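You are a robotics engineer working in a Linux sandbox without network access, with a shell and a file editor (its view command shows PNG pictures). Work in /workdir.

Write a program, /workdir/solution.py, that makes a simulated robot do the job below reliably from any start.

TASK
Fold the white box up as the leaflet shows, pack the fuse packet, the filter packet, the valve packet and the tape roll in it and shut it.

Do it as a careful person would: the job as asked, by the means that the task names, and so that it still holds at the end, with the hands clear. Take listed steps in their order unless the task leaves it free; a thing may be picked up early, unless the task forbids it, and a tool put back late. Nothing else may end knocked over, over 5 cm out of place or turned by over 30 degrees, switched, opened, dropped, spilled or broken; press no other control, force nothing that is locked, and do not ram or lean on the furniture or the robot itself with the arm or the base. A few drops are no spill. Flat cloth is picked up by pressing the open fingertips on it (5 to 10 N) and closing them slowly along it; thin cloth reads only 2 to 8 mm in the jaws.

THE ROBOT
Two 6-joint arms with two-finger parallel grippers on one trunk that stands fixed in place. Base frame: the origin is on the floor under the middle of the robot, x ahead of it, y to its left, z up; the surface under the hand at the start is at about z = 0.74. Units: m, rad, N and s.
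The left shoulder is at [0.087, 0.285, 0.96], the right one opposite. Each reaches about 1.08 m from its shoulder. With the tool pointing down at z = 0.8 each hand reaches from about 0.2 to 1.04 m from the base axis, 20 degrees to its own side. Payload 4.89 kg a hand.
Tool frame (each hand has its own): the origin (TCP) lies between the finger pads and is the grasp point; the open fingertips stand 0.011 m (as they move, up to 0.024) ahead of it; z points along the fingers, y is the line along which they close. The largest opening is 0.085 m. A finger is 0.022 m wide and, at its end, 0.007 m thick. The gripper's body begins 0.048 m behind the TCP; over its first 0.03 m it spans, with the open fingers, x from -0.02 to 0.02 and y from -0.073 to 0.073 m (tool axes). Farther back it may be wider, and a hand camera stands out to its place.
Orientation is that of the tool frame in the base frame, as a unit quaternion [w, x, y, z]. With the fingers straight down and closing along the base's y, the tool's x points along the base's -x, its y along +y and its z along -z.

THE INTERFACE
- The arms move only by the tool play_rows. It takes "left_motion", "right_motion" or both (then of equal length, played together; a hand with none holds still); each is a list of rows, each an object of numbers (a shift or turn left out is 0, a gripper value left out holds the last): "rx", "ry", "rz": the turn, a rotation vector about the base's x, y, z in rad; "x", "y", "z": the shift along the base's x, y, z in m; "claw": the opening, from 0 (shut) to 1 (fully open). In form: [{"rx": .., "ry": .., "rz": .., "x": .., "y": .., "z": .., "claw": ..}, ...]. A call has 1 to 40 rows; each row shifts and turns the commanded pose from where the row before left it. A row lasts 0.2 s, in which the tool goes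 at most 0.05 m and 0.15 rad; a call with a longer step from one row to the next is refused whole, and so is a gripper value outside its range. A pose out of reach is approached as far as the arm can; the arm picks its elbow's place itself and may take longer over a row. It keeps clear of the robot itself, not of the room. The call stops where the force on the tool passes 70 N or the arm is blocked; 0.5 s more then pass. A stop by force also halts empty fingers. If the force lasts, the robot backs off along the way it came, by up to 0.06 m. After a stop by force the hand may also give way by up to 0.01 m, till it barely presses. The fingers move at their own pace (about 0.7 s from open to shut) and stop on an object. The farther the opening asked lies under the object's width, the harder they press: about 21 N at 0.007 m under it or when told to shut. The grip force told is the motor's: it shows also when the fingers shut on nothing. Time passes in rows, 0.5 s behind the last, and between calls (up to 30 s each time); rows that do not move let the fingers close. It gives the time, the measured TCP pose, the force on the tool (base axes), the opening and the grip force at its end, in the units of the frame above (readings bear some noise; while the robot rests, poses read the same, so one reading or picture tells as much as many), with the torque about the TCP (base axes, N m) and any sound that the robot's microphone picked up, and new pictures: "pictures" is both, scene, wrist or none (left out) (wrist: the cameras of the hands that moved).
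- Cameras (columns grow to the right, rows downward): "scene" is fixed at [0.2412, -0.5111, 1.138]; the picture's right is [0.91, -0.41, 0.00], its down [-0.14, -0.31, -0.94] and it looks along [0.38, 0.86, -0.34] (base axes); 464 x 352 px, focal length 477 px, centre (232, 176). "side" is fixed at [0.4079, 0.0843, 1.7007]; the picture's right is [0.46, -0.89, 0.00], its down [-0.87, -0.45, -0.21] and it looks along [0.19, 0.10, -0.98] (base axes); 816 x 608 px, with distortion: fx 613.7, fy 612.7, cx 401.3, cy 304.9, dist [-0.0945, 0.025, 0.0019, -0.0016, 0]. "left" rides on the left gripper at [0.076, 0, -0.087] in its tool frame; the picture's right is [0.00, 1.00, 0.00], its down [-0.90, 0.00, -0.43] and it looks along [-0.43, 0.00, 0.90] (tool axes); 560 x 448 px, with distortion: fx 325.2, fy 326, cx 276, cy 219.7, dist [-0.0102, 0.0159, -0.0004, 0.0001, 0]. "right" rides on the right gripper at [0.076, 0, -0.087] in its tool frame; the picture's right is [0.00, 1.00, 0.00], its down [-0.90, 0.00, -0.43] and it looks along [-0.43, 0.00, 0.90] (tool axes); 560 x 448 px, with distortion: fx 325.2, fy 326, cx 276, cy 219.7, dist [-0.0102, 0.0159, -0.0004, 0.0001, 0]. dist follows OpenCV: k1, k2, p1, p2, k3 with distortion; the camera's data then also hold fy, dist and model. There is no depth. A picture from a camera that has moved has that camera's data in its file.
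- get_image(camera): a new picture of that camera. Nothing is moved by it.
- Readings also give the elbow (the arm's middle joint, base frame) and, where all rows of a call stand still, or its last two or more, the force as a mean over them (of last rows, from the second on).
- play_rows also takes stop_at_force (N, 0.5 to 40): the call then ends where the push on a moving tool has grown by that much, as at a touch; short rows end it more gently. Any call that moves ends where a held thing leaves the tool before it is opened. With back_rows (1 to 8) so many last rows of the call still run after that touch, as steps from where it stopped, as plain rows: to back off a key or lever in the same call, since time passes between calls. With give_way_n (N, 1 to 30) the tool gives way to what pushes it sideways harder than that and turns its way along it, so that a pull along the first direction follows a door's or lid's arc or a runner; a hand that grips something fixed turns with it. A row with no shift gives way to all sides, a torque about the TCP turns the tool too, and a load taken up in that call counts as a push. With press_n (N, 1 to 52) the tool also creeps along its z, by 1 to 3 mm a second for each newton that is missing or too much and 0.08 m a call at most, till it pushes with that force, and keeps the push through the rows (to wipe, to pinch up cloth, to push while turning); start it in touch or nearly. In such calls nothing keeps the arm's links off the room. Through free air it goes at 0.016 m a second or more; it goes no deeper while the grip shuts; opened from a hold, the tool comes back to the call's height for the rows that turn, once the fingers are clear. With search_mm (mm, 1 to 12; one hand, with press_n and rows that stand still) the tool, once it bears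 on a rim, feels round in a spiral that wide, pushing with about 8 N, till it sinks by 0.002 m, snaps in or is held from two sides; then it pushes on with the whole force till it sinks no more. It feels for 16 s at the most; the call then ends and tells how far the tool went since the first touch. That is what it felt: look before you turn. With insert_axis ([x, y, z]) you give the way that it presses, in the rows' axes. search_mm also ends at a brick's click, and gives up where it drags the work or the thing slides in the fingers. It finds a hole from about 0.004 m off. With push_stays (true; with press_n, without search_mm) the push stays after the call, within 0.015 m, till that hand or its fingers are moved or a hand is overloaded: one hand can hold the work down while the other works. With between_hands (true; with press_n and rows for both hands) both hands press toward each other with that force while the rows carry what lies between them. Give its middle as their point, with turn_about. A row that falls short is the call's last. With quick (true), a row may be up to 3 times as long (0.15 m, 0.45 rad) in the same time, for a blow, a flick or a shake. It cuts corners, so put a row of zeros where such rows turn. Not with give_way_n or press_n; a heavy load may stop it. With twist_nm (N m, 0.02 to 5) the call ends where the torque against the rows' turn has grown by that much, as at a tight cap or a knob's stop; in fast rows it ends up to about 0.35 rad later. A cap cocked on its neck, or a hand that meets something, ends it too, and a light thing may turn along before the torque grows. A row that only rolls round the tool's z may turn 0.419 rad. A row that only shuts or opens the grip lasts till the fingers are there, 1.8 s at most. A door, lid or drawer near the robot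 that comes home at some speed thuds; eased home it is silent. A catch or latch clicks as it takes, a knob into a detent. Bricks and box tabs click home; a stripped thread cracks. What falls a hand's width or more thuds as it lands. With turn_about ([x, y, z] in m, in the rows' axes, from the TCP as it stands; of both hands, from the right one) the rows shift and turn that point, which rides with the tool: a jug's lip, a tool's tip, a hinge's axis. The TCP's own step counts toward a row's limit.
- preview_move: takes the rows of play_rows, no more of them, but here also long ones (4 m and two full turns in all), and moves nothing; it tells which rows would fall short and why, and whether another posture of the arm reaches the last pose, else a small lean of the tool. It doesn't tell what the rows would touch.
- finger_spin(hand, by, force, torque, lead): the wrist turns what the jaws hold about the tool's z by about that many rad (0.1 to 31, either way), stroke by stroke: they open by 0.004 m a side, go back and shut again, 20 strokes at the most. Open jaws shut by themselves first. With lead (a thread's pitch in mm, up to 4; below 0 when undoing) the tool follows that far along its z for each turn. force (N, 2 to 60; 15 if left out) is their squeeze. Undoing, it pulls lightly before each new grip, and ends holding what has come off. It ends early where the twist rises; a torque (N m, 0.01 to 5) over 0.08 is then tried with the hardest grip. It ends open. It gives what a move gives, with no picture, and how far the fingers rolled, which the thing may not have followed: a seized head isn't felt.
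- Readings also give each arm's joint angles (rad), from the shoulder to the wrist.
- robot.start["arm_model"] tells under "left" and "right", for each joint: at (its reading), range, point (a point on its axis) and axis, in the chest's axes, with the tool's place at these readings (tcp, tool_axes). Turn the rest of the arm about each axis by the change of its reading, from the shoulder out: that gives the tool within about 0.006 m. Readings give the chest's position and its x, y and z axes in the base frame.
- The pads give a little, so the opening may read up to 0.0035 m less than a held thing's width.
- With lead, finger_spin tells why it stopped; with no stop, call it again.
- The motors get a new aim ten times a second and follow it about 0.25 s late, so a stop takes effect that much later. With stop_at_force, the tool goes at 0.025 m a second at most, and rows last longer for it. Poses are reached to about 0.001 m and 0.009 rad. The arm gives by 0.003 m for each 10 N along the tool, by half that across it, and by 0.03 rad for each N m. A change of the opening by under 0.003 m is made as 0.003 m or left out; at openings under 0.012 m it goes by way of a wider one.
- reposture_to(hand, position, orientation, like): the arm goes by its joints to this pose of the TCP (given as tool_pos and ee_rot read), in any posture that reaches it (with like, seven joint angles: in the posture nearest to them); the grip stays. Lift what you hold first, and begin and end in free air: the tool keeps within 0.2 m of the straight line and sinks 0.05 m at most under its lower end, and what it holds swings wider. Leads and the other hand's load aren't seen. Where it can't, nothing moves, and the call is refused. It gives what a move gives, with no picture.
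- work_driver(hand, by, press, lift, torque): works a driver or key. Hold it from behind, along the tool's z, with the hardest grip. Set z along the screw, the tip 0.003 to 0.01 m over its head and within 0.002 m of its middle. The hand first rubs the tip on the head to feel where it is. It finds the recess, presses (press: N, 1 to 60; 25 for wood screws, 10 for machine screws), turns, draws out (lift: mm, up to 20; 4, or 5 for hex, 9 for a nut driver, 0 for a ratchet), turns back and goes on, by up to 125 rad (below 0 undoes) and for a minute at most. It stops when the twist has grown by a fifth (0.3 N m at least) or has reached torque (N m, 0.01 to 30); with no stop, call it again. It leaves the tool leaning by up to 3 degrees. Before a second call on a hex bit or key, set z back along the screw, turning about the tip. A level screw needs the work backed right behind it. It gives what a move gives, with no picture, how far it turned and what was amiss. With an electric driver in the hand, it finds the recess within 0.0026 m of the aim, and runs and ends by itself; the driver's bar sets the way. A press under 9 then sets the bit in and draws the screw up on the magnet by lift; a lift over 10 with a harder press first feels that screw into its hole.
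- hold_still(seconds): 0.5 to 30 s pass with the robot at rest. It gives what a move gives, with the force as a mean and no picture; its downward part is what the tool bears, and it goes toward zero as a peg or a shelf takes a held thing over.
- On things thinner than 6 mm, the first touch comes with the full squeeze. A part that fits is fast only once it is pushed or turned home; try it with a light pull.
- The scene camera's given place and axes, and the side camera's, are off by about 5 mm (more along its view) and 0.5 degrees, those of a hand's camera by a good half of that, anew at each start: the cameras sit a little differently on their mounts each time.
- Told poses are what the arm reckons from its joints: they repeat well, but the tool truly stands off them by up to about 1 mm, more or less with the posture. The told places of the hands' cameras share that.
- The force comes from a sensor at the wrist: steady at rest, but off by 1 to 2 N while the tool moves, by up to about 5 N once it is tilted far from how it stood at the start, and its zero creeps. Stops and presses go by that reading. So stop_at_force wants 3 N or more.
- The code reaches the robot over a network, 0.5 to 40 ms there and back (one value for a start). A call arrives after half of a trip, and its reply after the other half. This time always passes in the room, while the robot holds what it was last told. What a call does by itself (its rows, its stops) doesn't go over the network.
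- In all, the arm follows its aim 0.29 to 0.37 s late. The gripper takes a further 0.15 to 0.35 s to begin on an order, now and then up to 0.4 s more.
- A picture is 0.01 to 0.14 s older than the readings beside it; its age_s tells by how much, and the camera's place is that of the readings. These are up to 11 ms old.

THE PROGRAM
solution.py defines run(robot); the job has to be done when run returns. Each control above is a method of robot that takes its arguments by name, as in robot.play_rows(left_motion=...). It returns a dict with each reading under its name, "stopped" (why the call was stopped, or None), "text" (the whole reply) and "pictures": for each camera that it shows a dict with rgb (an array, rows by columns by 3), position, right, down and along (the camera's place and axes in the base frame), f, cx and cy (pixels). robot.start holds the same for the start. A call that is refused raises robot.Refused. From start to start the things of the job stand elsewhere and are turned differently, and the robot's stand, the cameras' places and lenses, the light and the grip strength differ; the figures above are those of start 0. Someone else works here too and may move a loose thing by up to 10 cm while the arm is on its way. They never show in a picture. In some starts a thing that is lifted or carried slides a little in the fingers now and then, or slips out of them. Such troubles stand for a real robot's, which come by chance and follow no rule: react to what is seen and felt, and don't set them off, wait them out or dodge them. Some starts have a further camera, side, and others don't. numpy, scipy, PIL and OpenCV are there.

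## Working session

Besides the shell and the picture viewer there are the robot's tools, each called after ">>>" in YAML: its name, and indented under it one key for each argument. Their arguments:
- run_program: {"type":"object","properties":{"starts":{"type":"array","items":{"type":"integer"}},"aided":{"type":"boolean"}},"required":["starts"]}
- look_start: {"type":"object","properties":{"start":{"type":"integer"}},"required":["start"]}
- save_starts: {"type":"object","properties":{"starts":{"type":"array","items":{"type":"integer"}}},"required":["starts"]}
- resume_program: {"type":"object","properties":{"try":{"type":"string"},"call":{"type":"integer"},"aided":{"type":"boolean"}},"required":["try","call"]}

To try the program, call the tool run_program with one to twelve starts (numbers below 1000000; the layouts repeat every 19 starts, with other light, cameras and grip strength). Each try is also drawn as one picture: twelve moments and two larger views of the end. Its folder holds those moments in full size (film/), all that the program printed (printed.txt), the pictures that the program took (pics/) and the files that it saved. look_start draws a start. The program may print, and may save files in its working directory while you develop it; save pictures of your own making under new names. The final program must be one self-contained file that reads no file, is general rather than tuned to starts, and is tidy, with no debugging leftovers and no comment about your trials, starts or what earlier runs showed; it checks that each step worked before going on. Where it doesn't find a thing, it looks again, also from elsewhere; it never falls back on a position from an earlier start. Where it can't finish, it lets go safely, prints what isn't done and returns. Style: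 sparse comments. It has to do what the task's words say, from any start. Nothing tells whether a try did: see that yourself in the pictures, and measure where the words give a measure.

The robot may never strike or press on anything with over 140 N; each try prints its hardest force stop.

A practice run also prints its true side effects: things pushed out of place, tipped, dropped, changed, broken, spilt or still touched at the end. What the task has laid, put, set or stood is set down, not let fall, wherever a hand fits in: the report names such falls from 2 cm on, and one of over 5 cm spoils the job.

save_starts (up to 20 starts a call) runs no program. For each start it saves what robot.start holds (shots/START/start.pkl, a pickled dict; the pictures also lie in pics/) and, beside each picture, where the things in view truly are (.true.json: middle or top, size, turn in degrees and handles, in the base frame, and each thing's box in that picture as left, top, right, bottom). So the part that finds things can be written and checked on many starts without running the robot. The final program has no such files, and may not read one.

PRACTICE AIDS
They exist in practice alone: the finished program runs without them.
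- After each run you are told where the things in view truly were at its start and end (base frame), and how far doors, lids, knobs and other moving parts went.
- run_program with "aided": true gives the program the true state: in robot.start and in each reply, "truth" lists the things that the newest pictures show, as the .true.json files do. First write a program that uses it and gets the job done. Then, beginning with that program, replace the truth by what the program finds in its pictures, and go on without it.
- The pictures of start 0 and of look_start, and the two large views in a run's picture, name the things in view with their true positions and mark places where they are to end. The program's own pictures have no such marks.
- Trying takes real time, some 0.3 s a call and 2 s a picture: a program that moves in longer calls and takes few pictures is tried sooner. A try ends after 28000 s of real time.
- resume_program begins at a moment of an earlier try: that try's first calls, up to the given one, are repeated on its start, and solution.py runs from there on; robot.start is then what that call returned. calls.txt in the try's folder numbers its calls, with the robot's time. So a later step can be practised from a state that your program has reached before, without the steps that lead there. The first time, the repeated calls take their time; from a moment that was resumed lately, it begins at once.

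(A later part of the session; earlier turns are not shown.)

```bash
cd /workdir && cat src/p0_head.py src/p1_see.py
```

```text
"""Fold the flat white box, pack the three packets and the tape roll in it, and shut it.

Lengths are in mm, angles in degrees.  The box's own axes start at the middle of its
floor: u runs across it (away from the robot), v toward the lid, z up from the table.
"""
from functools import partial
from itertools import product

import cv2
import numpy as np
from scipy.optimize import least_squares
from scipy.spatial.transform import Rotation

HANDS = ('left', 'right')
TABLE = 740.0
CARD = 3.0
U, V, Z = np.eye(3)


class Trouble(Exception):
    """A step did not go as planned."""


def vec(*values):
    return np.array(values, float)


def cs(angle):
    return np.cos(np.radians(angle)), np.sin(np.radians(angle))


def turn(angle, axis=Z):
    return Rotation.from_rotvec(np.radians(angle) * np.asarray(axis, float))


def lean(toward, angle, yaw=0):
    """A hand turned by yaw about the vertical, its top then tipped toward a direction."""
    return turn(angle, np.cross(Z, toward)) * turn(yaw)


def fold_angle(angle):
    return (angle + 90) % 180 - 90


# ---------------------------------------------------------------- the blank's shape

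def mirrored(outline):
    flipped = [(-u, v) for u, v in outline]
    return flipped[1::-1] + flipped[:1:-1]


def blank_panels():
    """Each panel's parent and its flat outline, anticlockwise, beginning with its crease."""
    panels = {
        'floor': (None, [(-91.5, -81.5), (91.5, -81.5), (91.5, 81.5), (-91.5, 81.5)]),
        'front': ('floor', [(91.5, -81.5), (-91.5, -81.5), (-91.5, -129.7), (91.5, -129.7)]),
        'rim': ('front', [(88.3, -129.7), (-88.3, -129.7), (-88.3, -136.4), (88.3, -136.4)]),
        'inner': ('rim', [(88, -136.4), (-88, -136.4), (-86, -181.7), (86, -181.7)]),
        'back': ('floor', [(-91.5, 81.5), (91.5, 81.5), (91.5, 129.6), (-91.5, 129.6)]),
        'lid': ('back', [(-87, 129.6), (87, 129.6), (87, 282.6), (-87, 282.6)]),
        'flap': ('lid', [(-82.3, 282.6), (82.3, 282.6), (71, 323.4), (-71, 323.4)]),
    }
    paired = {
        'side': ('floor', [(91.5, 78.3), (91.5, -78.3), (139.3, -78.3), (139.3, 78.3)]),
        'front ear': ('side', [(137.3, -78.3), (94, -78.3), (94, -137.4), (126, -137.4), (137.3, -120)]),
        'back ear': ('side', [(94, 78.3), (137.3, 78.3), (137.3, 117), (126, 134.2), (94, 134.2)]),
        'wing': ('lid', [(87, 278.4), (87, 136.3), (96, 139.2), (105, 146.2), (116, 159.4), (127, 180),
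                         (127, 260.4)]),
    }
    for name, (parent, outline) in paired.items():
        for which, shape in (('far ', outline), ('near ', mirrored(outline))):
            panels[which + name] = (which + parent if parent in paired else parent, shape)
    return panels


class Panel:
    def __init__(self, parent, outline, creases):
        self.parent = parent
        corners = np.c_[outline, np.zeros(len(outline))]
        sides = np.roll(corners, -1, 0) - corners
        lengths = np.linalg.norm(sides, axis=1)
        along = sides / lengths[:, None]
        self.pivot, self.axis = corners[0] + Z * CARD / 2, along[0]
        outward = np.cross(along, Z)
        self.normals = np.vstack([outward, Z, -Z])
        self.offsets = np.r_[(outward * corners).sum(1), CARD, 0]
        self.white = np.array([any(np.abs(np.array(crease) @ n[:2] - d).max() < 0.1 for crease in creases)
                               for n, d in zip(outward, self.offsets)] + [True, True])
        marks = [(corner + way * s + Z * z, way) for corner, way, length in zip(corners, along, lengths)
                 for s in np.arange(3, length - 2, 4.5) for z in (0, CARD)]
        off_tabs = [(p, way) for p, way in marks if not (p[1] < -181 and 31 < abs(p[0]) < 69)]
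        self.points, self.tangents = map(np.array, zip(*off_tabs))


def make_panels():
    shapes = blank_panels()
    return {name: Panel(parent, outline,
                        [outline[:2]] + [shape[:2] for above, shape in shapes.values() if above == name])
            for name, (parent, outline) in shapes.items()}


PANELS = make_panels()


class Carton:
    """Where the box is (x, y, yaw) and how far each panel is folded."""

    def __init__(self, state=None):
        self.state = dict(state or dict.fromkeys(['x', 'y', 'yaw', *PANELS], 0.0))

    def __getitem__(self, name):
        return self.state[name]

    def but(self, changes):
        return Carton({**self.state, **changes})

    def world(self, point):
        return vec(self['x'], self['y'], TABLE) + turn(self['yaw']).apply(point)

    def pose(self, point, attitude, *opening):
        return (self.world(point), turn(self['yaw']) * attitude, *opening)

    def local(self, point):
        return turn(-self['yaw']).apply(point - vec(self['x'], self['y'], TABLE))

    def frames(self):
        frames = {}
        for name, panel in PANELS.items():
            if panel.parent is None:
                frames[name] = turn(self['yaw']).as_matrix(), vec(self['x'], self['y'], TABLE)
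            else:
                axes, origin = frames[panel.parent]
                fold = cv2.Rodrigues(panel.axis * np.radians(self[name]))[0]
                frames[name] = axes @ fold, origin + axes @ (panel.pivot - fold @ panel.pivot)
        return frames

    def cast(self, eye, rays):
        """Depth at which each ray meets the box, and whether it meets a white face there."""
        depth, white = np.full(len(rays), np.inf), np.zeros(len(rays), bool)
        for name, (axes, origin) in self.frames().items():
            panel = PANELS[name]
            normals = panel.normals @ axes.T
            slope = rays @ normals.T + 1e-12
            reach = (panel.offsets - normals @ (eye - origin)) / slope
            entry = np.where(slope < 0, reach, -np.inf)
            face, first = entry.argmax(1), entry.max(1)
            hit = (first > 0) & (first < depth) & (first < np.where(slope > 0, reach, np.inf).min(1))
            depth[hit], white[hit] = first[hit], panel.white[face[hit]]
        return depth, white

    def edges(self, view, names=PANELS):
        """Marks on these panels where the view should show white card end."""
        frames = self.frames()
        owner = np.concatenate([[name] * len(PANELS[name].points) for name in names])
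        flat = np.vstack([PANELS[name].points for name in names])
        points = np.vstack([PANELS[name].points @ frames[name][0].T + frames[name][1] for name in names])
        tangents = np.vstack([PANELS[name].tangents @ frames[name][0].T for name in names])
        pixels, depth = view.project(points)
        along = view.project(points + tangents)[0] - pixels
        across = along[:, ::-1] * [1, -1] / (np.linalg.norm(along, axis=1, keepdims=True) + 1e-9)
        keep = view.sees(pixels) & (depth > 30)
        owner, flat, pixels, depth, across = (a[keep] for a in (owner, flat, pixels, depth, across))
        probes = pixels + vec(-1.8, -0.15, 0.15, 1.8)[:, None, None] * across
        met, white = (a.reshape(4, -1) for a in self.cast(view.eye, view.rays(probes.reshape(-1, 2))))
        keep = ((white[0] == white[1]) & (white[1] != white[2]) & (white[2] == white[3])
                & (np.abs(np.where(white[1], met[1], met[2]) - depth) < 3))
        return owner[keep], flat[keep], pixels[keep], np.where(white[1][:, None], across, -across)[keep]


# ---------------------------------------------------------------- pictures

FINGER = np.array([(x, y, z) for xs, ys, z in (((-15, 15), (37, 56), 15), ((-22, 22), (30, 85), -38),
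                                               ((-30, 25), (20, 90), -60)) for x in xs for y in ys], float)


def sample(image, pixels):
    at = np.asarray(pixels, np.float32).reshape(-1, np.shape(pixels)[-2], 2)
    return cv2.remap(image, at[..., 0], at[..., 1], cv2.INTER_LINEAR,
                     borderMode=cv2.BORDER_REPLICATE).reshape(np.shape(pixels)[:-1] + image.shape[2:])


class View:
    """A picture from a wrist camera, taken with open fingers."""

    def __init__(self, hand, picture, tool, mount):
        self.hand = hand
        self.focal, self.centre = vec(picture['f'], picture.get('fy', picture['f'])), vec(picture['cx'], picture['cy'])
        lens = np.array([[self.focal[0], 0, self.centre[0]], [0, self.focal[1], self.centre[1]], [0, 0, 1]])
        rgb = cv2.undistort(np.ascontiguousarray(picture['rgb']), lens, np.array(picture.get('dist', [0] * 5), float))
        self.colour = np.log(cv2.GaussianBlur(rgb.astype(np.float32), (0, 0), 0.8) + 4)
        self.warmth = np.clip(self.colour[..., 0] - self.colour[..., 2], -0.5, 1.1)
        self.blue = np.exp(self.colour[..., 2])
        self.told = 1000 * vec(*picture['position']), np.array([picture[k] for k in ('right', 'down', 'along')])
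        self.mount(mount)
        self.clear = np.zeros(rgb.shape[:2], np.uint8)
        self.clear[6:-24, 6:-6] = 1
        for side in (1, -1):
            outline = self.project(tool[0] + tool[1].apply(FINGER * [1, side, 1]))[0]
            cv2.fillConvexPoly(self.clear, cv2.convexHull(outline.astype(np.int32)), 0)
        self.grid = np.argwhere(self.clear[::8, ::8])[:, ::-1] * 8.0
        wood = np.percentile(self.warmth[self.clear > 0], 70)
        self.card = np.clip((wood - 0.25 - self.warmth) / 0.1, -1, 1).astype(np.float32)

    def mount(self, error):
        """Correct the told place by a shift and a turn in the camera's own axes."""
        eye, axes = self.told
        self.eye, self.axes = eye + error[:3] @ axes, cv2.Rodrigues(np.radians(error[3:]))[0] @ axes

    def project(self, points):
        seen = (points - self.eye) @ self.axes.T
        return self.centre + self.focal * seen[..., :2] / np.maximum(seen[..., 2:], 1), seen[..., 2]

    def rays(self, pixels):
        return np.c_[(pixels - self.centre) / self.focal, np.ones(len(pixels))] @ self.axes

    def on_plane(self, pixels, height):
        rays = self.rays(pixels)
        return self.eye + rays * ((TABLE + height - self.eye[2]) / np.minimum(rays[:, 2:], -1e-3))

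    def sees(self, pixels):
        at = np.clip(np.round(pixels).astype(int), 0, np.array(self.clear.shape[::-1]) - 1)
        return self.clear[at[..., 1], at[..., 0]] > 0

    def contrast(self, pixels, outward, width):
        """How plainly card gives way to something warmer at these places, from -1 to 1."""
        step = sample(self.warmth, pixels + width * outward) - sample(self.warmth, pixels - width * outward)
        return np.clip(step / 0.25, -1, 1)

    def nearest_edge(self, pixels, outward, reach):
        """The edge is picked by its change of colour, then placed by its change of brightness."""
        offsets = np.arange(-reach - 3, reach + 3.1, 0.5)
        line = pixels[:, None] + offsets[:, None] * outward[:, None]
        aside = outward[:, None, ::-1] * [1, -1]
        warmth, blue = (sum(sample(image, line + k * aside) for k in (-1.5, 0, 1.5)) / 3
                        for image in (self.warmth, self.blue))
        offsets = offsets[2:-2]
        rise = warmth[:, 4:] - warmth[:, :-4]
        best = (rise * (1 - 0.4 * (offsets / reach) ** 2) * (np.abs(offsets) <= reach)).argmax(1)
        peak = rise[np.arange(len(best)), best]
        near = np.abs(offsets - offsets[best, None]) < 2.6
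        change = near * (np.abs(blue[:, 4:] - blue[:, :-4]) / (near * blue[:, 2:-2]).max(1, keepdims=True) + 0.2 * rise)
        weight = np.clip(change - 0.6 * change.max(1, keepdims=True), 0, None) + 1e-9
        found = pixels + outward * (weight @ offsets / weight.sum(1) - 0.4)[:, None]
        return found, (peak > 0.09) & self.sees(found)


# ---------------------------------------------------------------- finding the box

CELL = 4.0
GRID = np.stack(np.meshgrid(np.arange(0, 1100, CELL), np.arange(-520, 760, CELL), [TABLE], indexing='ij'), -1)[:, :, 0]


def table_map(view, image):
    pixels, depth = view.project(GRID)
    return sample(image, pixels), view.sees(pixels) & (depth > 30)


def locate(carton, views, yaws):
    """Coarse search of the whole table for the box's white shape."""
    half = 90
    patch = np.stack(np.meshgrid(*[np.arange(-half, half + 1) * CELL] * 2, [0], indexing='ij'), -1)[:, :, 0]
    pairs = []
    for view in views:
        card = np.multiply(*table_map(view, view.card))
        rays = (patch + carton.world(0 * Z) - view.eye).reshape(-1, 3)
        shape = np.isfinite(carton.cast(view.eye, rays)[0]).reshape(patch.shape[:2]).astype(np.float32)
        rim = cv2.dilate(shape, np.ones((9, 9))) - shape
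        core = cv2.erode(shape, np.ones((9, 9)))
        pairs.append((np.pad(card, half), shape - 0.8 * core - rim))
    best = (-np.inf,)
    for yaw in yaws:
        spin = cv2.getRotationMatrix2D((half, half), yaw - carton['yaw'], 1)
        score = sum(cv2.matchTemplate(card, cv2.warpAffine(shape, spin, shape.shape), cv2.TM_CCORR)
                    for card, shape in pairs)
        x, y, _ = GRID[np.unravel_index(score.argmax(), score.shape)]
        best = max(best, (score.max(), x, y, yaw))
    return carton.but(dict(zip(('x', 'y', 'yaw'), best[1:])))


def refine(carton, views, free=(), reaches=(8, 4, 2.5), names=PANELS, mounts=None):
    """Fit the box's place, the free folds and, if given, the cameras' mounts to the edges seen."""
    keys = ['x', 'y', 'yaw', *free]
    hands = list(mounts or ())
    for reach in reaches:
        matches = []
        for view in views:
            owner, flat, pixels, outward = carton.edges(view, names)
            if len(owner):
                found, ok = view.nearest_edge(pixels, outward, reach)
                groups = [(name, ok & (owner == name)) for name in set(owner[ok])]
                matches += [(view, name, flat[k], found[k], outward[k]) for name, k in groups]
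        first = np.r_[[carton[k] for k in keys], [e for hand in hands for e in mounts[hand]]]

        def misfit(values):
            errors = dict(zip(hands, values[len(keys):].reshape(-1, 6)))
            for each in views if errors else ():
                each.mount(errors[each.hand])
            frames = carton.but(dict(zip(keys, values))).frames()
            gaps = [((each.project(flat @ frames[name][0].T + frames[name][1])[0] - found) * outward).sum(1)
                    for each, name, flat, found, outward in matches]
            priors = [0.02 * (values - first)[:len(keys)]] + [e / np.repeat([3.0, 0.3], 3) for e in errors.values()]
            return np.concatenate(gaps + priors)

        values = least_squares(misfit, first, loss='cauchy', f_scale=reach / 4, max_nfev=12).x
        misfit(values)
        carton = carton.but(dict(zip(keys, values)))
        for hand, error in zip(hands, values[len(keys):].reshape(-1, 6)):
            mounts[hand] = error
    return carton


def support(carton, views, names=PANELS, width=2.0):
    """The summed contrast along these panels' edges, and the number of marks on them."""
    total = count = 0
    for view in views:
        _, _, pixels, outward = carton.edges(view, names)
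        if len(pixels):
            total, count = total + view.contrast(pixels, outward, width).sum(), count + len(pixels)
    return total, count


def agreement(carton, views, names=PANELS):
    """How well the views bear the box out, by its edges and by what its shape covers."""
    total, count = support(carton, views, names)
    return total - 0.2 * count + sum(
        sample(view.card, view.grid) @ np.isfinite(carton.cast(view.eye, view.rays(view.grid))[0]) for view in views)


def family(name):
    return [name] + [kin for child, panel in PANELS.items() if panel.parent == name for kin in family(child)]


def span(names, low, high):
    return [[{name: angle} for angle in range(low, high + 1, 2)] for name in names]


def measure(expected, views, searches):
    """Find the box again, then some of its folds: each search is a list of guesses at them."""
    free = [name for search in searches for name in search[0]]
    fixed = [name for name in PANELS if not any(name in family(each) for each in free)]
    places = expected, locate(expected, views, expected['yaw'] + np.arange(-30, 31, 3))
    carton = max((refine(place, views, names=fixed) for place in places), key=lambda c: support(c, views, fixed)[0])
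    for index, search in enumerate(searches):
        later = [kin for each in searches[index + 1:] for name in each[0] for kin in family(name)]
        names = [name for name in PANELS if name not in later]
        carton = max(map(carton.but, search), key=partial(agreement, views=views, names=names))
    return max((refine(carton, views, each, reaches=(4, 3, 2.5)) for each in (free, ())),
               key=partial(agreement, views=views))
```

```bash
cd /workdir && cat src/p2_things.py src/p3_arms.py
```

```text
def white_of(carton, views):
    """The colour of the card in these views, which tells the camera's colour cast."""
    colours = []
    for view in views:
        pixels = np.mgrid[:view.clear.shape[1]:6, :view.clear.shape[0]:6].reshape(2, -1).T.astype(float)
        pixels = pixels[view.sees(pixels)]
        colours.append(sample(view.colour, pixels)[carton.cast(view.eye, view.rays(pixels))[1]])
    colours = np.vstack(colours)
    return np.median(colours - colours[:, 1:2], 0) if len(colours) > 30 else None


def table_edge(carton, views):
    """The x of the table's front edge: walking toward the robot, where the wood ends."""
    xs = GRID[:, 0, 0]
    ends = []
    for view in views:
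        colour, seen = table_map(view, view.colour)
        seen &= ~np.isfinite(carton.cast(view.eye, (GRID - view.eye).reshape(-1, 3))[0]).reshape(seen.shape)
        seen = (cv2.erode(seen.astype(np.uint8), np.ones((5, 5))) > 0) & (np.abs(GRID[..., 1]) < 450)
        tint = np.dstack([colour[..., 0] - colour[..., 1], colour[..., 2] - colour[..., 1], colour[..., 1]])
        wood = np.median(tint[seen & (np.abs(GRID[..., 0] - carton['x'] - 20) < 100)], 0)
        like = np.where((np.abs(tint - wood) < [0.09, 0.17, 0.7]).all(2), 1, -1) * seen
        ends.append(like.sum(1) / (seen.sum(1) + 20))
    woodiness = np.sum(ends, 0) * (xs < carton['x'] + 20)
    return xs[np.cumsum(woodiness).argmin()] + CELL / 2


# ---------------------------------------------------------------- finding the goods

# Each one's size, and tests of its colour by the logs of red and blue over green; later tests allow for glare.
GOODS = {
    'fuse packet': ((55, 35, 17), lambda r, b: (r + 0.5 * b < -0.15) & (b < 0)),
    'filter packet': ((60, 40, 18), lambda r, b: (b - r > 0.2) & (b > 0.08)),
    'valve packet': ((50, 36, 18), lambda r, b: (r + 0.55 * b > 0.3) & (r + b > 0.1)),
    'tape roll': ((44, 44, 17), lambda r, b: (b < -0.56) & (r > 0.28) & (r + b < -0.05),
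                  lambda r, b: (b < -0.7 * r) & ((r > 0.29) | (r + 0.6 * b > 0.11))),
}
FAN = np.c_[cs(np.arange(0, 360, 15))]


def rectangle(length, width):
    """Points all round a rectangle that lies on the table."""
    ring = np.c_[cs(np.arange(0, 360, 3))]
    return np.c_[ring / np.abs(ring).max(1, keepdims=True) * [length / 2, width / 2], np.zeros(len(ring))]


class Thing:
    """One of the goods as it lies: size is its length, width and height, yaw that of its length."""

    def __init__(self, name, size, place, yaw):
        self.name, self.size, self.place, self.yaw = name, vec(*size), vec(*place), fold_angle(yaw)
        self.flat = size[2] == min(size)
        self.round = self.flat and name == 'tape roll'

    def corners(self):
        if self.name == 'tape roll':
            rings = np.array([(c, n, k) for c, n in FAN for k in (-1, 1)])
            shape = rings if self.flat else rings[:, [0, 2, 1]]
        else:
            shape = np.array([(i, j, k) for i in (-1, 1) for j in (-1, 1) for k in (-1, 1)])
        return turn(self.yaw).apply(shape * self.size / 2) + vec(*self.place, TABLE + 1.5 + self.size[2] / 2)

    def outline(self):
        if self.round:
            return self.place + FAN * self.size[0] / 2
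        return self.place + turn(self.yaw).apply(rectangle(*self.size[:2]))[:, :2]


def blobs(test, view, white):
    """Outlines of the patches whose colour passes the test, and whether each lies wholly in view."""
    colour = view.colour - white
    mask = test(colour[..., 0] - colour[..., 1], colour[..., 2] - colour[..., 1])
    mask = (mask & (view.colour.max(2) > 3.1) & (view.clear > 0)).astype(np.uint8)
    mask = cv2.morphologyEx(mask, cv2.MORPH_OPEN, np.ones((2, 2)))
    solid = cv2.morphologyEx(mask, cv2.MORPH_OPEN, np.ones((3, 3)))
    label_width = int(24 * view.focal[0] / (view.eye[2] - TABLE)) | 1
    count, labels = cv2.connectedComponents(cv2.dilate(mask, np.ones((label_width, label_width))))
    border = cv2.erode(view.clear, np.ones((5, 5))) == 0
    for label in np.flatnonzero(np.bincount(labels[solid > 0], minlength=count) > 40):
        patch = (labels == label) & (mask > 0)
        outline = cv2.convexHull(np.argwhere(patch)[:, ::-1].astype(np.int32))[:, 0] - 0.5
        yield outline, not (patch & border).any()


def fit_thing(name, view, outline):
    """The way of lying that best explains the outline, and by how many mm it misses it."""
    spread = view.on_plane(outline, 10)[:, :2]
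    place = (spread.min(0) + spread.max(0)) / 2
    a, b, c = GOODS[name][0]
    fits = []
    for size in dict.fromkeys([(a, b, c), (a, c, b), (b, c, a)]):
        def misfit(values):
            pixels, depth = view.project(Thing(name, size, values[:2], values[2]).corners())
            return ((pixels @ FAN.T).max(0) - (outline @ FAN.T).max(0)) * depth.mean() / view.focal[0]

        yaw = min(range(0, 180, 12), key=lambda guess: np.abs(misfit(vec(*place, guess))).sum())
        fit = least_squares(misfit, vec(*place, yaw), loss='soft_l1', max_nfev=15)
        fits.append((np.abs(fit.fun).mean() + (0 if size[2] == c else 1), Thing(name, size, fit.x[:2], fit.x[2])))
    return min(fits, key=lambda pair: pair[0])


def find_thing(name, views, whites, edge):
    best = (9.0, None)
    for view, (lenient, test) in product(views, enumerate(GOODS[name][1:])):
        for outline, whole in blobs(test, view, whites[view.hand]):
            spread = view.on_plane(outline, 10)[:, :2]
            x, y = spread.mean(0)
            if edge + 5 < x < 950 and abs(y) < 650 and 25 < np.ptp(spread, axis=0).max() < 120:
                miss, thing = fit_thing(name, view, outline)
                if not lenient or whole and miss < 3:
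                    best = min(best, (miss + 0.5 * lenient + 2 * (not whole), thing), key=lambda pair: pair[0])
    return best[1]


# ---------------------------------------------------------------- the arms

DOWN = Rotation.from_matrix(np.diag([-1.0, 1.0, -1.0]))
UPRIGHT = turn(0)
TIP = 24.0
OPEN = 85.0
SHOULDERS = {'left': vec(60, 420), 'right': vec(60, -420)}
FINGERTIP = np.array([(x, y, 0) for x in (-11, 11) for y in (-7.5, 7.5)], float)


def within_reach(hand, point):
    """The point, drawn toward the shoulder if an upright hand cannot get there."""
    shoulder = vec(*SHOULDERS[hand], point[2])
    reach = np.hypot(np.sqrt(817 ** 2 - (point[2] - TABLE + 46) ** 2) + 100, 133) - 8
    return shoulder + (point - shoulder) * min(1, reach / np.linalg.norm(point - shoulder))


def can_grasp(hand, place, attitude):
    """Whether the wrist is neither too near the shoulder nor too far from it, with the fingers on the table."""
    return 290 < np.linalg.norm(place + 266 * attitude.apply(Z)[:2] - SHOULDERS[hand]) < 900


def hand_for(place):
    return 'right' if place[1] < 0 or np.linalg.norm(place - SHOULDERS['right']) < 780 else 'left'


def spin_between(start, end):
    """The rotation vector from one to the other, the way round that does not wind the wrist up."""
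    spin = (end * start.inv()).as_rotvec()
    halfway = Rotation.from_rotvec(spin / 2) * start * DOWN.inv()
    return spin * (1 - 2 * np.pi / np.linalg.norm(spin)) if halfway.magnitude() > 2.6 else spin


class Arms:
    """A pose is the place of the shut fingertips, the hand's turn from straight down and maybe an opening."""

    def __init__(self, robot):
        self.robot, self.last = robot, robot.start
        self.height = dict.fromkeys(HANDS, 0.0)
        self.mounts = {hand: np.zeros(6) for hand in HANDS}
        self.opening = {hand: self.gap(hand) for hand in HANDS}
        self.aim = {hand: self.tool(hand) for hand in HANDS}
        self.clicks = 0

    def tool(self, hand):
        w, x, y, z = self.last[hand + '_ee_rot']
        return 1000 * vec(*self.last[hand + '_tool_pos']), Rotation.from_quat([x, y, z, w])

    def tip(self, hand, tool=None):
        place, rotation = tool or self.tool(hand)
        return place + rotation.apply(TIP * Z) - self.height[hand] * Z

    def pose(self, hand):
        return self.tip(hand, self.aim[hand]), self.aim[hand][1] * DOWN.inv()

    def force(self, hand):
        return vec(*self.last[hand + '_contact_force'])

    def is_holding(self, hand):
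        return self.last[hand + '_grasp_force'] > 3 and self.gap(hand) > 1.5

    def gap(self, hand):
        return 1000 * self.last[hand + '_opening']

    def rows(self, paths, step, swing):
        aim, opening = dict(self.aim), dict(self.opening)
        rows = {hand: [] for hand in paths}
        for index in range(max(map(len, paths.values()))):
            legs = {}
            for hand, path in paths.items():
                point, attitude, *wide = path[min(index, len(path) - 1)]
                rotation = attitude * DOWN
                place = point + self.height[hand] * Z - rotation.apply(TIP * Z)
                legs[hand] = place - aim[hand][0], spin_between(aim[hand][1], rotation), wide
                aim[hand] = place, rotation
            count = int(np.ceil(max(max(np.linalg.norm(shift) / step, np.linalg.norm(spin) / swing, 1e-6,
                                        abs(wide[0] - opening[hand]) / step if wide else 0)
                                    for hand, (shift, spin, wide) in legs.items())))
            for hand, (shift, spin, wide) in legs.items():
                row = dict(zip(('x', 'y', 'z', 'rx', 'ry', 'rz'), (np.r_[shift / 1000, spin] / count).tolist()))
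                widths = np.linspace(opening[hand], wide[0], count + 1)[1:] if wide else ()
                rows[hand] += [{**row, 'claw': float(w / OPEN)} for w in widths] or [row] * count
                opening[hand] = wide[0] if wide else opening[hand]
        return rows, aim, opening

    def move(self, paths, step=40, swing=0.14, opening=None, settle=0, may_stop=False, **options):
        """Go through these poses, step mm a row at most.  False if it was stopped and that is allowed."""
        rows, self.aim, self.opening = self.rows(paths, step, swing)
        for hand in paths:
            rows[hand] = rows[hand] + [{'x': 0.0}] * settle
            if opening is not None:
                rows[hand][0] = {**rows[hand][0], 'claw': float(opening / OPEN)}
                self.opening[hand] = opening
        total = max(map(len, rows.values()))
        for first in range(0, total, 40):
            self.last = self.robot.play_rows(**{hand + '_motion': each[first:first + 40] for hand, each in rows.items()},
                                             **(options if first + 40 >= total or may_stop else {}))
            self.clicks += self.last['text'].count('click')
            reason = self.last['stopped'] or ('out of reach' if 'out of reach' in self.last['text'] else None)
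            if reason:
                for hand in HANDS if self.last['stopped'] else paths:
                    self.aim[hand] = self.tool(hand)
                for hand in paths:
                    self.opening[hand] = min(self.gap(hand), OPEN)
                if may_stop:
                    return False
                raise Trouble(reason)
        return True

    def grip(self, hand, opening):
        self.move({hand: [self.pose(hand)]}, opening=opening, may_stop=True)

    def wait(self, seconds):
        self.last = self.robot.hold_still(seconds=seconds)

    def rise(self, hands, height, **options):
        paths = {}
        for hand in hands:
            point, attitude = self.pose(hand)
            if point[2] < TABLE + height - 1:
                paths[hand] = [(within_reach(hand, vec(*point[:2], TABLE + height)), attitude)]
        if paths:
            self.move(paths, **options)

    def look(self, poses):
        self.move({hand: [(within_reach(hand, point), attitude)] for hand, (point, attitude) in poses.items()},
                  opening=OPEN, settle=3, pictures='wrist')
        pictures = self.last['pictures']
        self.aim.update({hand: self.tool(hand) for hand in poses})
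        return [View(hand, pictures[hand] if hand in pictures else self.robot.get_image(camera=hand)['pictures'][hand],
                     self.tool(hand), self.mounts[hand]) for hand in poses]


# ---------------------------------------------------------------- finger poses, in the box's axes

def reaching(point, attitude, *ways):
    """The pose in which the fingertip's outline reaches just to the point in each of these ways."""
    outline = (attitude * DOWN).apply(FINGERTIP)
    return point - sum(way * (outline @ way).max() for way in ways), attitude


def give(attitude, force):
    """How far the arm yields to this force on the fingertip."""
    axis = attitude.apply(Z)
    along = axis * (axis @ force)
    return 0.3 * along + 0.55 * (force - along)


class Crease:
    """A panel that lies flat from its hinge outward, and the finger that folds it up with its side."""

    def __init__(self, hinge, outward, length, yaw, away=0 * V):
        self.hinge, self.outward, self.length, self.yaw, self.away = vec(*hinge), outward, length, yaw, away

    def shifted(self, outward):
        return Crease(self.hinge + outward * self.outward, self.outward, self.length, self.yaw, self.away)

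    def underside(self, angle, radius, gap=0):
        c, n = cs(angle)
        depth = CARD / 2 + gap
        return self.hinge + self.outward * (radius * c + depth * n) + Z * (radius * n - depth * c)

    def finger(self, corner, angle, tilt):
        c, n = cs(tilt)
        sway = np.clip((angle - 35) / 3, 0, 12)
        return corner + 11 * (self.outward * c - Z * n), lean(self.away, sway) * lean(self.outward, tilt, self.yaw)

    def at_edge(self, angle, push, rise=0):
        return self.finger(self.underside(angle, self.length) - self.outward * push + Z * rise, angle, 0)

    def on_face(self, angle, radius, tilt):
        c, n = cs(tilt)
        if angle < 90 - tilt:
            corner = self.underside(angle, self.length) - (self.length - radius) * (self.outward * n + Z * c)
        else:
            corner = self.underside(angle, radius, max(0, 22 * cs(angle + tilt - 180)[1]))
        return self.finger(vec(*corner[:2], max(corner[2], 22 * n + 1)), angle, tilt)

    def lifting(self, squeeze):
        """A hard push toward the hinge makes the edge stick to the finger, which then follows its arc."""
        arc = ((0, 0.85, -0.7), (6, 0.9, -1.2), (12, 1, -2), (20, 1, -3.2), (30, 0.9, -4.5), (40, 0.7, -5.5),
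               (50, 0.5, -7), (60, 0.35, -9), (70, 0.25, -11), (80, 0.2, -12), (90, 0.2, -13))
        return [self.at_edge(angle, squeeze * share, rise) for angle, share, rise in arc]

    def over(self, angle):
        return self.on_face(angle, self.length - 13 + np.clip(angle - 120, 0, 30) / 10, np.clip((angle - 90) / 3, 0, 20))


def behind_ear(su, sv, angle, up=9):
    """The upright finger against the outside of an ear that is turned in by this angle."""
    c, n = cs(angle)
    along, out = vec(-su * n, sv * c, 0), vec(su * c, sv * n, 0)
    section = np.vstack([FINGERTIP, FINGERTIP * [8 / 11, 12.5 / 7.5, 0]])
    return vec(su * 91.5, sv * 78.3, up) + along * 36 + out * (CARD / 2 + (section @ out).max()), UPRIGHT


def on_inner_wall(front, tilt, up=14):
    c, n = cs(front)
    return vec(0, -81.5 - 55 * c, 1.5 + 55 * n) + lean(-V, tilt).apply(up * Z), lean(-V, tilt)


def front_face(angle, radius):
    c, n = cs(angle)
    return vec(0, -81.5 - radius * c - 1.5 * n, 1.5 + radius * n - 1.5 * c)


def jaws(point, tilt, opening):
    """Open jaws with the outer finger's tip at this point; the tips draw back as they open."""
    attitude = lean(-V, tilt)
    drawn_back = 0.93 * (57 - np.sqrt(57 ** 2 - (opening / 2 - 5) ** 2))
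    return point + attitude.apply(vec(0, opening / 2, -drawn_back)), attitude, opening


def jaws_round_wall(front, inner, radius):
    """One finger outside the front wall, the other on the inner wall that rolls over it."""
    outer = front_face(front, radius)
    c, n = cs(180 - front - inner)
    span = on_inner_wall(front, 0, 0)[0] + 31 * vec(0, c, n) + 1.5 * vec(0, -n, c) - outer
    return jaws(outer, np.degrees(np.arctan2(span[2], span[1])), np.linalg.norm(span))


def on_flap(lid, up=20):
    c, n = cs(lid)
    attitude = lean(-V, lid - 28)
    return vec(0, 81.5 + 201.1 * c, 1.5 + 201.1 * n) + attitude.apply(up * Z), attitude


def behind_lid(back, lid, radius, tilt=25):
    c, n = cs(back)
    return Crease((0, 81.5 + 48.1 * c, 1.5 + 48.1 * n), V, 153, -90).on_face(back + lid, radius, tilt)


def on_lid_hinge(lid, radius, force, slant):
    """The fingertip flat on the lid astride its hinge: it pins the box and sets the lid's angle."""
    attitude = lean(V, 90 - lid, -90)
    c, n = cs(90 + lid)
    point = vec(0, 81.5, 49.6) + radius * vec(0, c, n) + 1.5 * vec(0, n, -c)
    return point - give(attitude, force * lean(V, slant).apply(Z)), attitude


def against_flap(lid, flap, radius=26):
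    """The finger's corner on the outside of the flap."""
    c, n = cs(90 + lid)
    hinge = vec(0, 81.5 + 153 * c, 49.6 + 153 * n)
    c, n = cs(90 + lid + flap)
    attitude = lean(-V, 15, 90)
    return hinge + radius * vec(0, c, n) + 1.5 * vec(0, n, -c) - attitude.apply(11 * U), attitude
```

```bash
cd /workdir && sed -n 1,300p src/p4_job.py
```

```text
# ---------------------------------------------------------------- the job

ASIDE = {'left': (vec(450, 330, TABLE + 330), UPRIGHT), 'right': (vec(450, -620, TABLE + 360), UPRIGHT)}
SLOTS = {'fuse packet': (-33, 35), 'filter packet': (33, 35), 'valve packet': (-33, -28), 'tape roll': (33, -28)}
SIDES, WINGS = ('far side', 'near side'), ('far wing', 'near wing')
EARS = ('far front ear', 'near front ear', 'far back ear', 'near back ear')
LOCKED = {'front': 89.5, 'rim': 78.5, 'inner': 100.5, **dict.fromkeys(SIDES, 91.5), **dict.fromkeys(EARS[:2], 89.5)}
LID_SEARCH = [[{'back': back, 'lid': lid} for back in (0, 15, 30, 40, 50, 60, 75, 89) for lid in range(-8, 101, 3)]]

# Where the two hands look from: each one's v, and their height.
OVER_ALL, OVER_BACK, OVER_LID = (255, -100, 200), (110, -190, 200), (255, -100, 260)

# Who folds which panel, pushing how far into its edge, and where and how the other hand pins the card meanwhile.
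CREASES = {
    'far side': ('left', Crease((91.5, 0, 1.5), U, 47.8, 0, V), 10, (0, -45), lean(-V, 30)),
    'near side': ('right', Crease((-91.5, 0, 1.5), -U, 47.8, 0, -V), 10, (0, 50), lean(V, 30)),
    'far wing': ('left', Crease((87, 217, 1.5), U, 40, 0, V), 10, (0, 170), lean(-V, 25)),
    'near wing': ('right', Crease((-87, 217, 1.5), -U, 40, 0, -V), 10, (0, 265), lean(V, 30)),
    'inner': ('right', Crease((0, -135, 1.5), -V, 46.7, 90), 11, (0, 30), lean(V, 18, -90)),
    'flap': ('left', Crease((0, 282.6, 1.5), V, 40.5, -90), 10, (0, 175), lean(-V, 25)),
}


def other(hand):
    return HANDS[hand == 'left']


class Job:
    def __init__(self, robot):
        self.arms = Arms(robot)
        self.carton = Carton().but({'x': 500, 'y': 100})
        self.edge, self.whites, self.things = 0, {}, {}
        self.carrier, self.tabs_home = None, False

    # ------------------------------------------------------------ common moves

    def go(self, paths, step=40, **options):
        return self.arms.move({hand: [self.carton.pose(*pose) for pose in path] for hand, path in paths.items()},
                              step, **options)

    def hover(self, poses, height=90, opening=0):
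        self.go({hand: [(vec(*point[:2], height), attitude)] for hand, (point, attitude) in poses.items()},
                opening=opening)

    def hold(self, hand, spot, attitude, force, brace=0 * Z):
        """Pin the card with a fingertip that hovers above the spot, and brace it with a sideways force."""
        touch = reaching(vec(*spot, CARD), attitude, -Z)[0]
        self.go({hand: [(touch + 4 * Z, attitude)]}, 14)
        free = self.arms.force(hand)
        point = touch - give(attitude, force * Z)
        self.go({hand: [(point, attitude)]}, 4)
        missing = force * Z - brace - turn(-self.carton['yaw']).apply(self.arms.force(hand) - free)
        self.go({hand: [(point - give(attitude, missing), attitude)]}, 4)

    def inspect(self, searches=(), stations=OVER_ALL):
        """Clear the hands and measure the box's place and these folds."""
        left, right, height = stations
        self.arms.rise(HANDS, height - 100, step=25)
        for shift in (0, 50, -50):
            views = self.arms.look({'left': self.carton.pose(vec(shift, left, height), turn(-90)),
                                    'right': self.carton.pose(vec(shift, right, height), turn(90))})
            self.carton = measure(self.carton, views, searches)
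            total, count = support(self.carton, views)
            if total > max(0.4 * count, 40):
                return
        raise Trouble('the box does not look as it should')

    def until(self, done, action, searches, tries=3, stations=OVER_ALL):
        """Do the action and look, as often as it takes for the box to be as wanted."""
        for _ in range(tries):
            if done():
                return
            try:
                action()
            except Trouble as trouble:
                print('Interrupted:', trouble)
                self.let_go()
            self.inspect(searches, stations)
        if not done():
            raise Trouble('it did not take after several tries')

    def let_go(self):
        """Set down what is being carried, open the jaws that hold something and lift both hands."""
        arms = self.arms
        for hand in HANDS:
            if hand == self.carrier and arms.is_holding(hand):
                point, attitude = arms.pose(hand)
                arms.move({hand: [(vec(*point[:2], TABLE + 3.5), attitude)]}, 5, may_stop=True, stop_at_force=8)
            if arms.is_holding(hand):
                arms.grip(hand, min(arms.gap(hand) + 22, OPEN))
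        self.carrier = None
        arms.rise(HANDS, 100, step=12, may_stop=True)

    # ------------------------------------------------------------ looking round

    def sweep(self, x):
        return self.arms.look({'left': (vec(x, 300, TABLE + 330), UPRIGHT), 'right': (vec(x, -20, TABLE + 330), UPRIGHT)})

    def survey(self):
        arms = self.arms
        arms.rise(HANDS, 330)
        views = self.sweep(600) + arms.look({'left': (vec(360, 250, TABLE + 330), lean(U, 22)),
                                             'right': (vec(360, -150, TABLE + 330), lean(U, 22))})
        self.carton = refine(locate(self.carton, views, np.arange(-70, 71, 3)), views)
        views += self.look_over_blank(90)
        self.carton = refine(locate(self.carton, views[-2:], np.arange(-70, 71, 3)), views, mounts=arms.mounts)
        total, count = support(self.carton, views)
        if total < max(0.4 * count, 100):
            raise Trouble('the flat box is not to be seen')
        self.whites = {hand: white_of(self.carton, [view for view in views if view.hand == hand]) for hand in HANDS}
        self.edge = table_edge(self.carton, views[2:4])
        self.things = {name: find_thing(name, views, self.whites, self.edge) for name in GOODS}
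        for name in GOODS:
            if self.things[name] is None:
                self.search(name)

    def look_over_blank(self, yaw):
        x, y, _ = self.carton.world(70 * V)
        x, y = np.clip(x, 400, 680), np.clip(y, 0, 220)
        return self.arms.look({'left': (vec(x, y + 170, TABLE + 230), turn(-yaw)),
                               'right': (vec(x, y - 170, TABLE + 230), turn(yaw))})

    def search(self, name):
        self.arms.rise(HANDS, 330)
        for x, y in ((0, 0), (0, -300), (200, 0), (200, -300), (350, 0), (100, 100), (100, -450)):
            x = np.clip(self.edge + 100 + x, 380, 720)
            views = self.arms.look({'left': (vec(x, y + 300, TABLE + 330), UPRIGHT),
                                    'right': (vec(x, y - 20, TABLE + 330), UPRIGHT)})
            self.things[name] = find_thing(name, views, self.whites, self.edge)
            if self.things[name]:
                return
        raise Trouble(f'the {name} is not to be found')

    # ------------------------------------------------------------ handling the goods

    def grasp(self, thing):
        """The best way to take a thing: its merit, the hand's yaw and tilt and the width in the jaws."""
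        obstacles = [each.outline() for each in self.things.values() if each and each.name != thing.name]
        if self.carton['front'] > 45:
            obstacles.append(self.carton.world(rectangle(180, 150))[:, :2])
        points = np.vstack(obstacles) - thing.place
        if thing.round:
            ways = [(yaw, thing.size[1], abs(yaw) / 60) for yaw in range(-60, 91, 30)]
        else:
            ways = [(thing.yaw, thing.size[1], 0), (fold_angle(thing.yaw + 90), thing.size[0], 6)]
        rated = []
        for yaw, width, dislike in ways:
            offsets = np.abs(points @ turn(yaw).as_matrix()[:2, :2]) - [11, width / 2 + 16]
            tilt = next((tilt for tilt in sorted(range(-32, 33, 8), key=abs)
                         if can_grasp(hand_for(thing.place), thing.place, turn(yaw) * lean(U, tilt))), 40)
            rated.append((min(offsets.max(1).min(), 8) - dislike - abs(tilt) / 3, yaw, tilt, width))
        return max(rated)

    def sight(self, name, hand):
        """Hover over a thing and look closely.  True if it is right under the hand, ready to be taken."""
        thing = self.things[name]
        _, yaw, tilt, _ = self.grasp(thing)
        views = self.arms.look({hand: (vec(*thing.place, TABLE + 100), turn(yaw) * lean(U, tilt))})
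        seen = find_thing(name, views, self.whites, self.edge)
        if seen is None:
            self.search(name)
            return False
        self.things[name] = seen
        if np.linalg.norm(seen.place - thing.place) > 25:
            return False
        if not seen.flat and np.linalg.norm(seen.place - self.parking(name)[:2]) < 20:
            self.topple(seen, hand)
            return False
        return True

    def topple(self, thing, hand):
        """Push a thing that stands on edge over, away from the other row of parked goods."""
        attitude = turn(thing.yaw)
        way = attitude.apply(V) * np.sign(thing.place[1] - np.mean([self.parking(name)[1] for name in GOODS]))
        start = vec(*thing.place, TABLE + thing.size[2] - 7) - way * (thing.size[1] / 2 + 18)
        self.arms.move({hand: [(start + 50 * Z, attitude)]}, opening=0, settle=3)
        self.arms.move({hand: [(start, attitude), (start + 36 * way, attitude)]}, 5, may_stop=True, stop_at_force=10)
        self.arms.rise([hand], 100)

    def take(self, name, hand):
        """Grip the thing, well clear of the front wall, and return the hand's attitude in the thing's axes."""
        thing, arms = self.things[name], self.arms
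        _, yaw, tilt, width = self.grasp(thing)
        u, v, _ = self.carton.local(vec(*thing.place, 0))
        if self.tabs_home and abs(u) < 110:
            v = min(v, -104) if v < -78 else max(v, -52)
        point, attitude = reaching(self.carton.world(vec(u, v, 3.5)), turn(yaw) * lean(U, tilt), -Z)
        arms.move({hand: [(point + 65 * Z, attitude)]}, opening=min(width + 18, OPEN))
        arms.move({hand: [(point + 22 * Z, attitude)]}, 15)
        arms.move({hand: [(point, attitude)]}, 5, may_stop=True, stop_at_force=8)
        if arms.tip(hand)[2] > point[2] + 8:
            raise Trouble(f'the fingers met something beside the {name}')
        arms.grip(hand, width - (11 if name == 'tape roll' else 5.5))
        if not arms.is_holding(hand) or arms.gap(hand) > width + 5:
            raise Trouble(f'the grip missed the {name}')
        self.carrier = hand
        return turn(0 if thing.round else fold_angle(yaw - thing.yaw)) * lean(U, tilt)

    def set_down(self, name, hand, route, point, yaw, grip):
        """Carry the held thing along the route, a list of points, and let go of it at the last point."""
        arms, thing = self.arms, self.things[name]
        width, (point, attitude) = arms.gap(hand), reaching(point, turn(yaw) * grip, -Z)
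        arms.rise([hand], route[0][2] - TABLE, step=15)
        arms.move({hand: [(place, attitude) for place in route]}, 30)
        if not arms.is_holding(hand):
            raise Trouble(f'the {name} slipped')
        arms.move({hand: [(point + 22 * Z, attitude)]}, 15)
        arms.move({hand: [(point, attitude)]}, 5, may_stop=True, stop_at_force=10)
        arms.grip(hand, width + 10)
        self.carrier, self.things[name] = None, Thing(name, thing.size, point[:2], yaw)
        arms.rise([hand], 100, step=25)

    def reach_for(self, name):
        """The hand that reaches the thing best; the other one makes way."""
        hand = hand_for(self.things[name].place)
        if np.linalg.norm(self.arms.pose(other(hand))[0] - ASIDE[other(hand)][0]) > 5:
            self.arms.rise(HANDS, 200)
            self.arms.move({other(hand): [ASIDE[other(hand)]]}, 50)
        return hand

    def fetch(self, name, deliver):
        """Take the thing and deliver it, looking for it anew whenever it is lost."""
        for _ in range(8):
            hand = self.reach_for(name)
            try:
                if self.sight(name, hand) and deliver(name, hand, self.take(name, hand)):
                    return
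            except Trouble as trouble:
                print('Interrupted:', trouble)
                if self.things[name] is None:
                    raise
                self.things[name].place = self.arms.tip(hand)[:2]
                self.let_go()
                if self.tabs_home:
                    self.inspect(LID_SEARCH, stations=OVER_LID)
        raise Trouble(f'the {name} could not be moved')

    def parking(self, name):
        row, column = divmod(list(GOODS).index(name), 2)
        return vec(max(360, self.edge + 70) + 80 * column, -345 + 75 * row, TABLE + 3.5)

    def park(self, name, hand, grip):
        spot, tip = self.parking(name), self.arms.tip(hand)
        u, v, _ = self.carton.local(tip)
        if not self.tabs_home:
            route = [vec(spot[0] + 30, np.clip(tip[1], -150, 100), TABLE + 32)]
        else:
            route = [self.carton.world(vec(u, -135, 70))] if v > -135 else []
        yaw = 0 if hand == 'left' or can_grasp(hand, spot[:2], grip) else -90
        self.set_down(name, hand, route + [spot + 28 * Z], spot, yaw, grip)
        return True

    def clear_goods(self):
        waiting = list(GOODS)
        while waiting:
            name = max(waiting, key=lambda each: self.grasp(self.things[each])[0] - self.things[each].place[1] / 1000)
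            self.fetch(name, self.park)
            waiting.remove(name)

    # ------------------------------------------------------------ laying the blank straight

    def square_blank(self):
        arms = self.arms
        arms.rise(HANDS, 230)
        arms.move({'left': [ASIDE['left']]}, 50)
        goal = vec(max(390, self.edge + 168), 20, 0)
        for _ in range(5):
            views = self.look_over_blank(90)
            self.carton = refine(locate(self.carton, views, np.arange(-70, 71, 3)), views)
            if np.abs(vec(*(self.carton[k] for k in ('x', 'y', 'yaw'))) - goal).max() < 6:
                break
            self.shift_blank(goal)
        else:
            raise Trouble('the blank would not be moved')
        views += self.look_over_blank(0) + self.look_over_blank(-90)
        self.carton = refine(self.carton, views, mounts=arms.mounts)
        self.feel_heights()
        self.inspect()

    def shift_blank(self, goal):
        """Squeeze the blank lightly between its two end edges and slide it."""
        ends = {}
        for hand, v, out in (('left', 323.4, V), ('right', -181.7, -V)):
            u = np.clip((520 - self.carton.world(v * V)[0]) / 2, -55, 55) if hand == 'left' else 0
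            x, y, _ = self.carton.world(vec(u, v, 0))
            wrist = turn(-self.carton['yaw']).apply(vec(max(390 - x, 0), min(420 - y, 0), 0))
            wrist -= out * max(wrist @ out, 0)
            span = np.linalg.norm(wrist) + 1e-9
            attitude = lean(wrist / span, np.degrees(np.arctan2(span, 266)), -90 * out[1])
            ends[hand] = *reaching(vec(u, v, 0), attitude, -Z, -out), out

        def poses(gap, height):
            return {hand: [(point + gap * out + height * Z, attitude)] for hand, (point, attitude, out) in ends.items()}

        self.go(poses(12, 90), opening=0)
        self.go(poses(12, 8), 14)
        self.go(poses(12, 0), 3)
        self.go(poses(-3.5, 0), 4)
        self.go(poses(-3.5, 1), 4)
        start = vec(*(self.carton[k] for k in ('x', 'y', 'yaw')))
```

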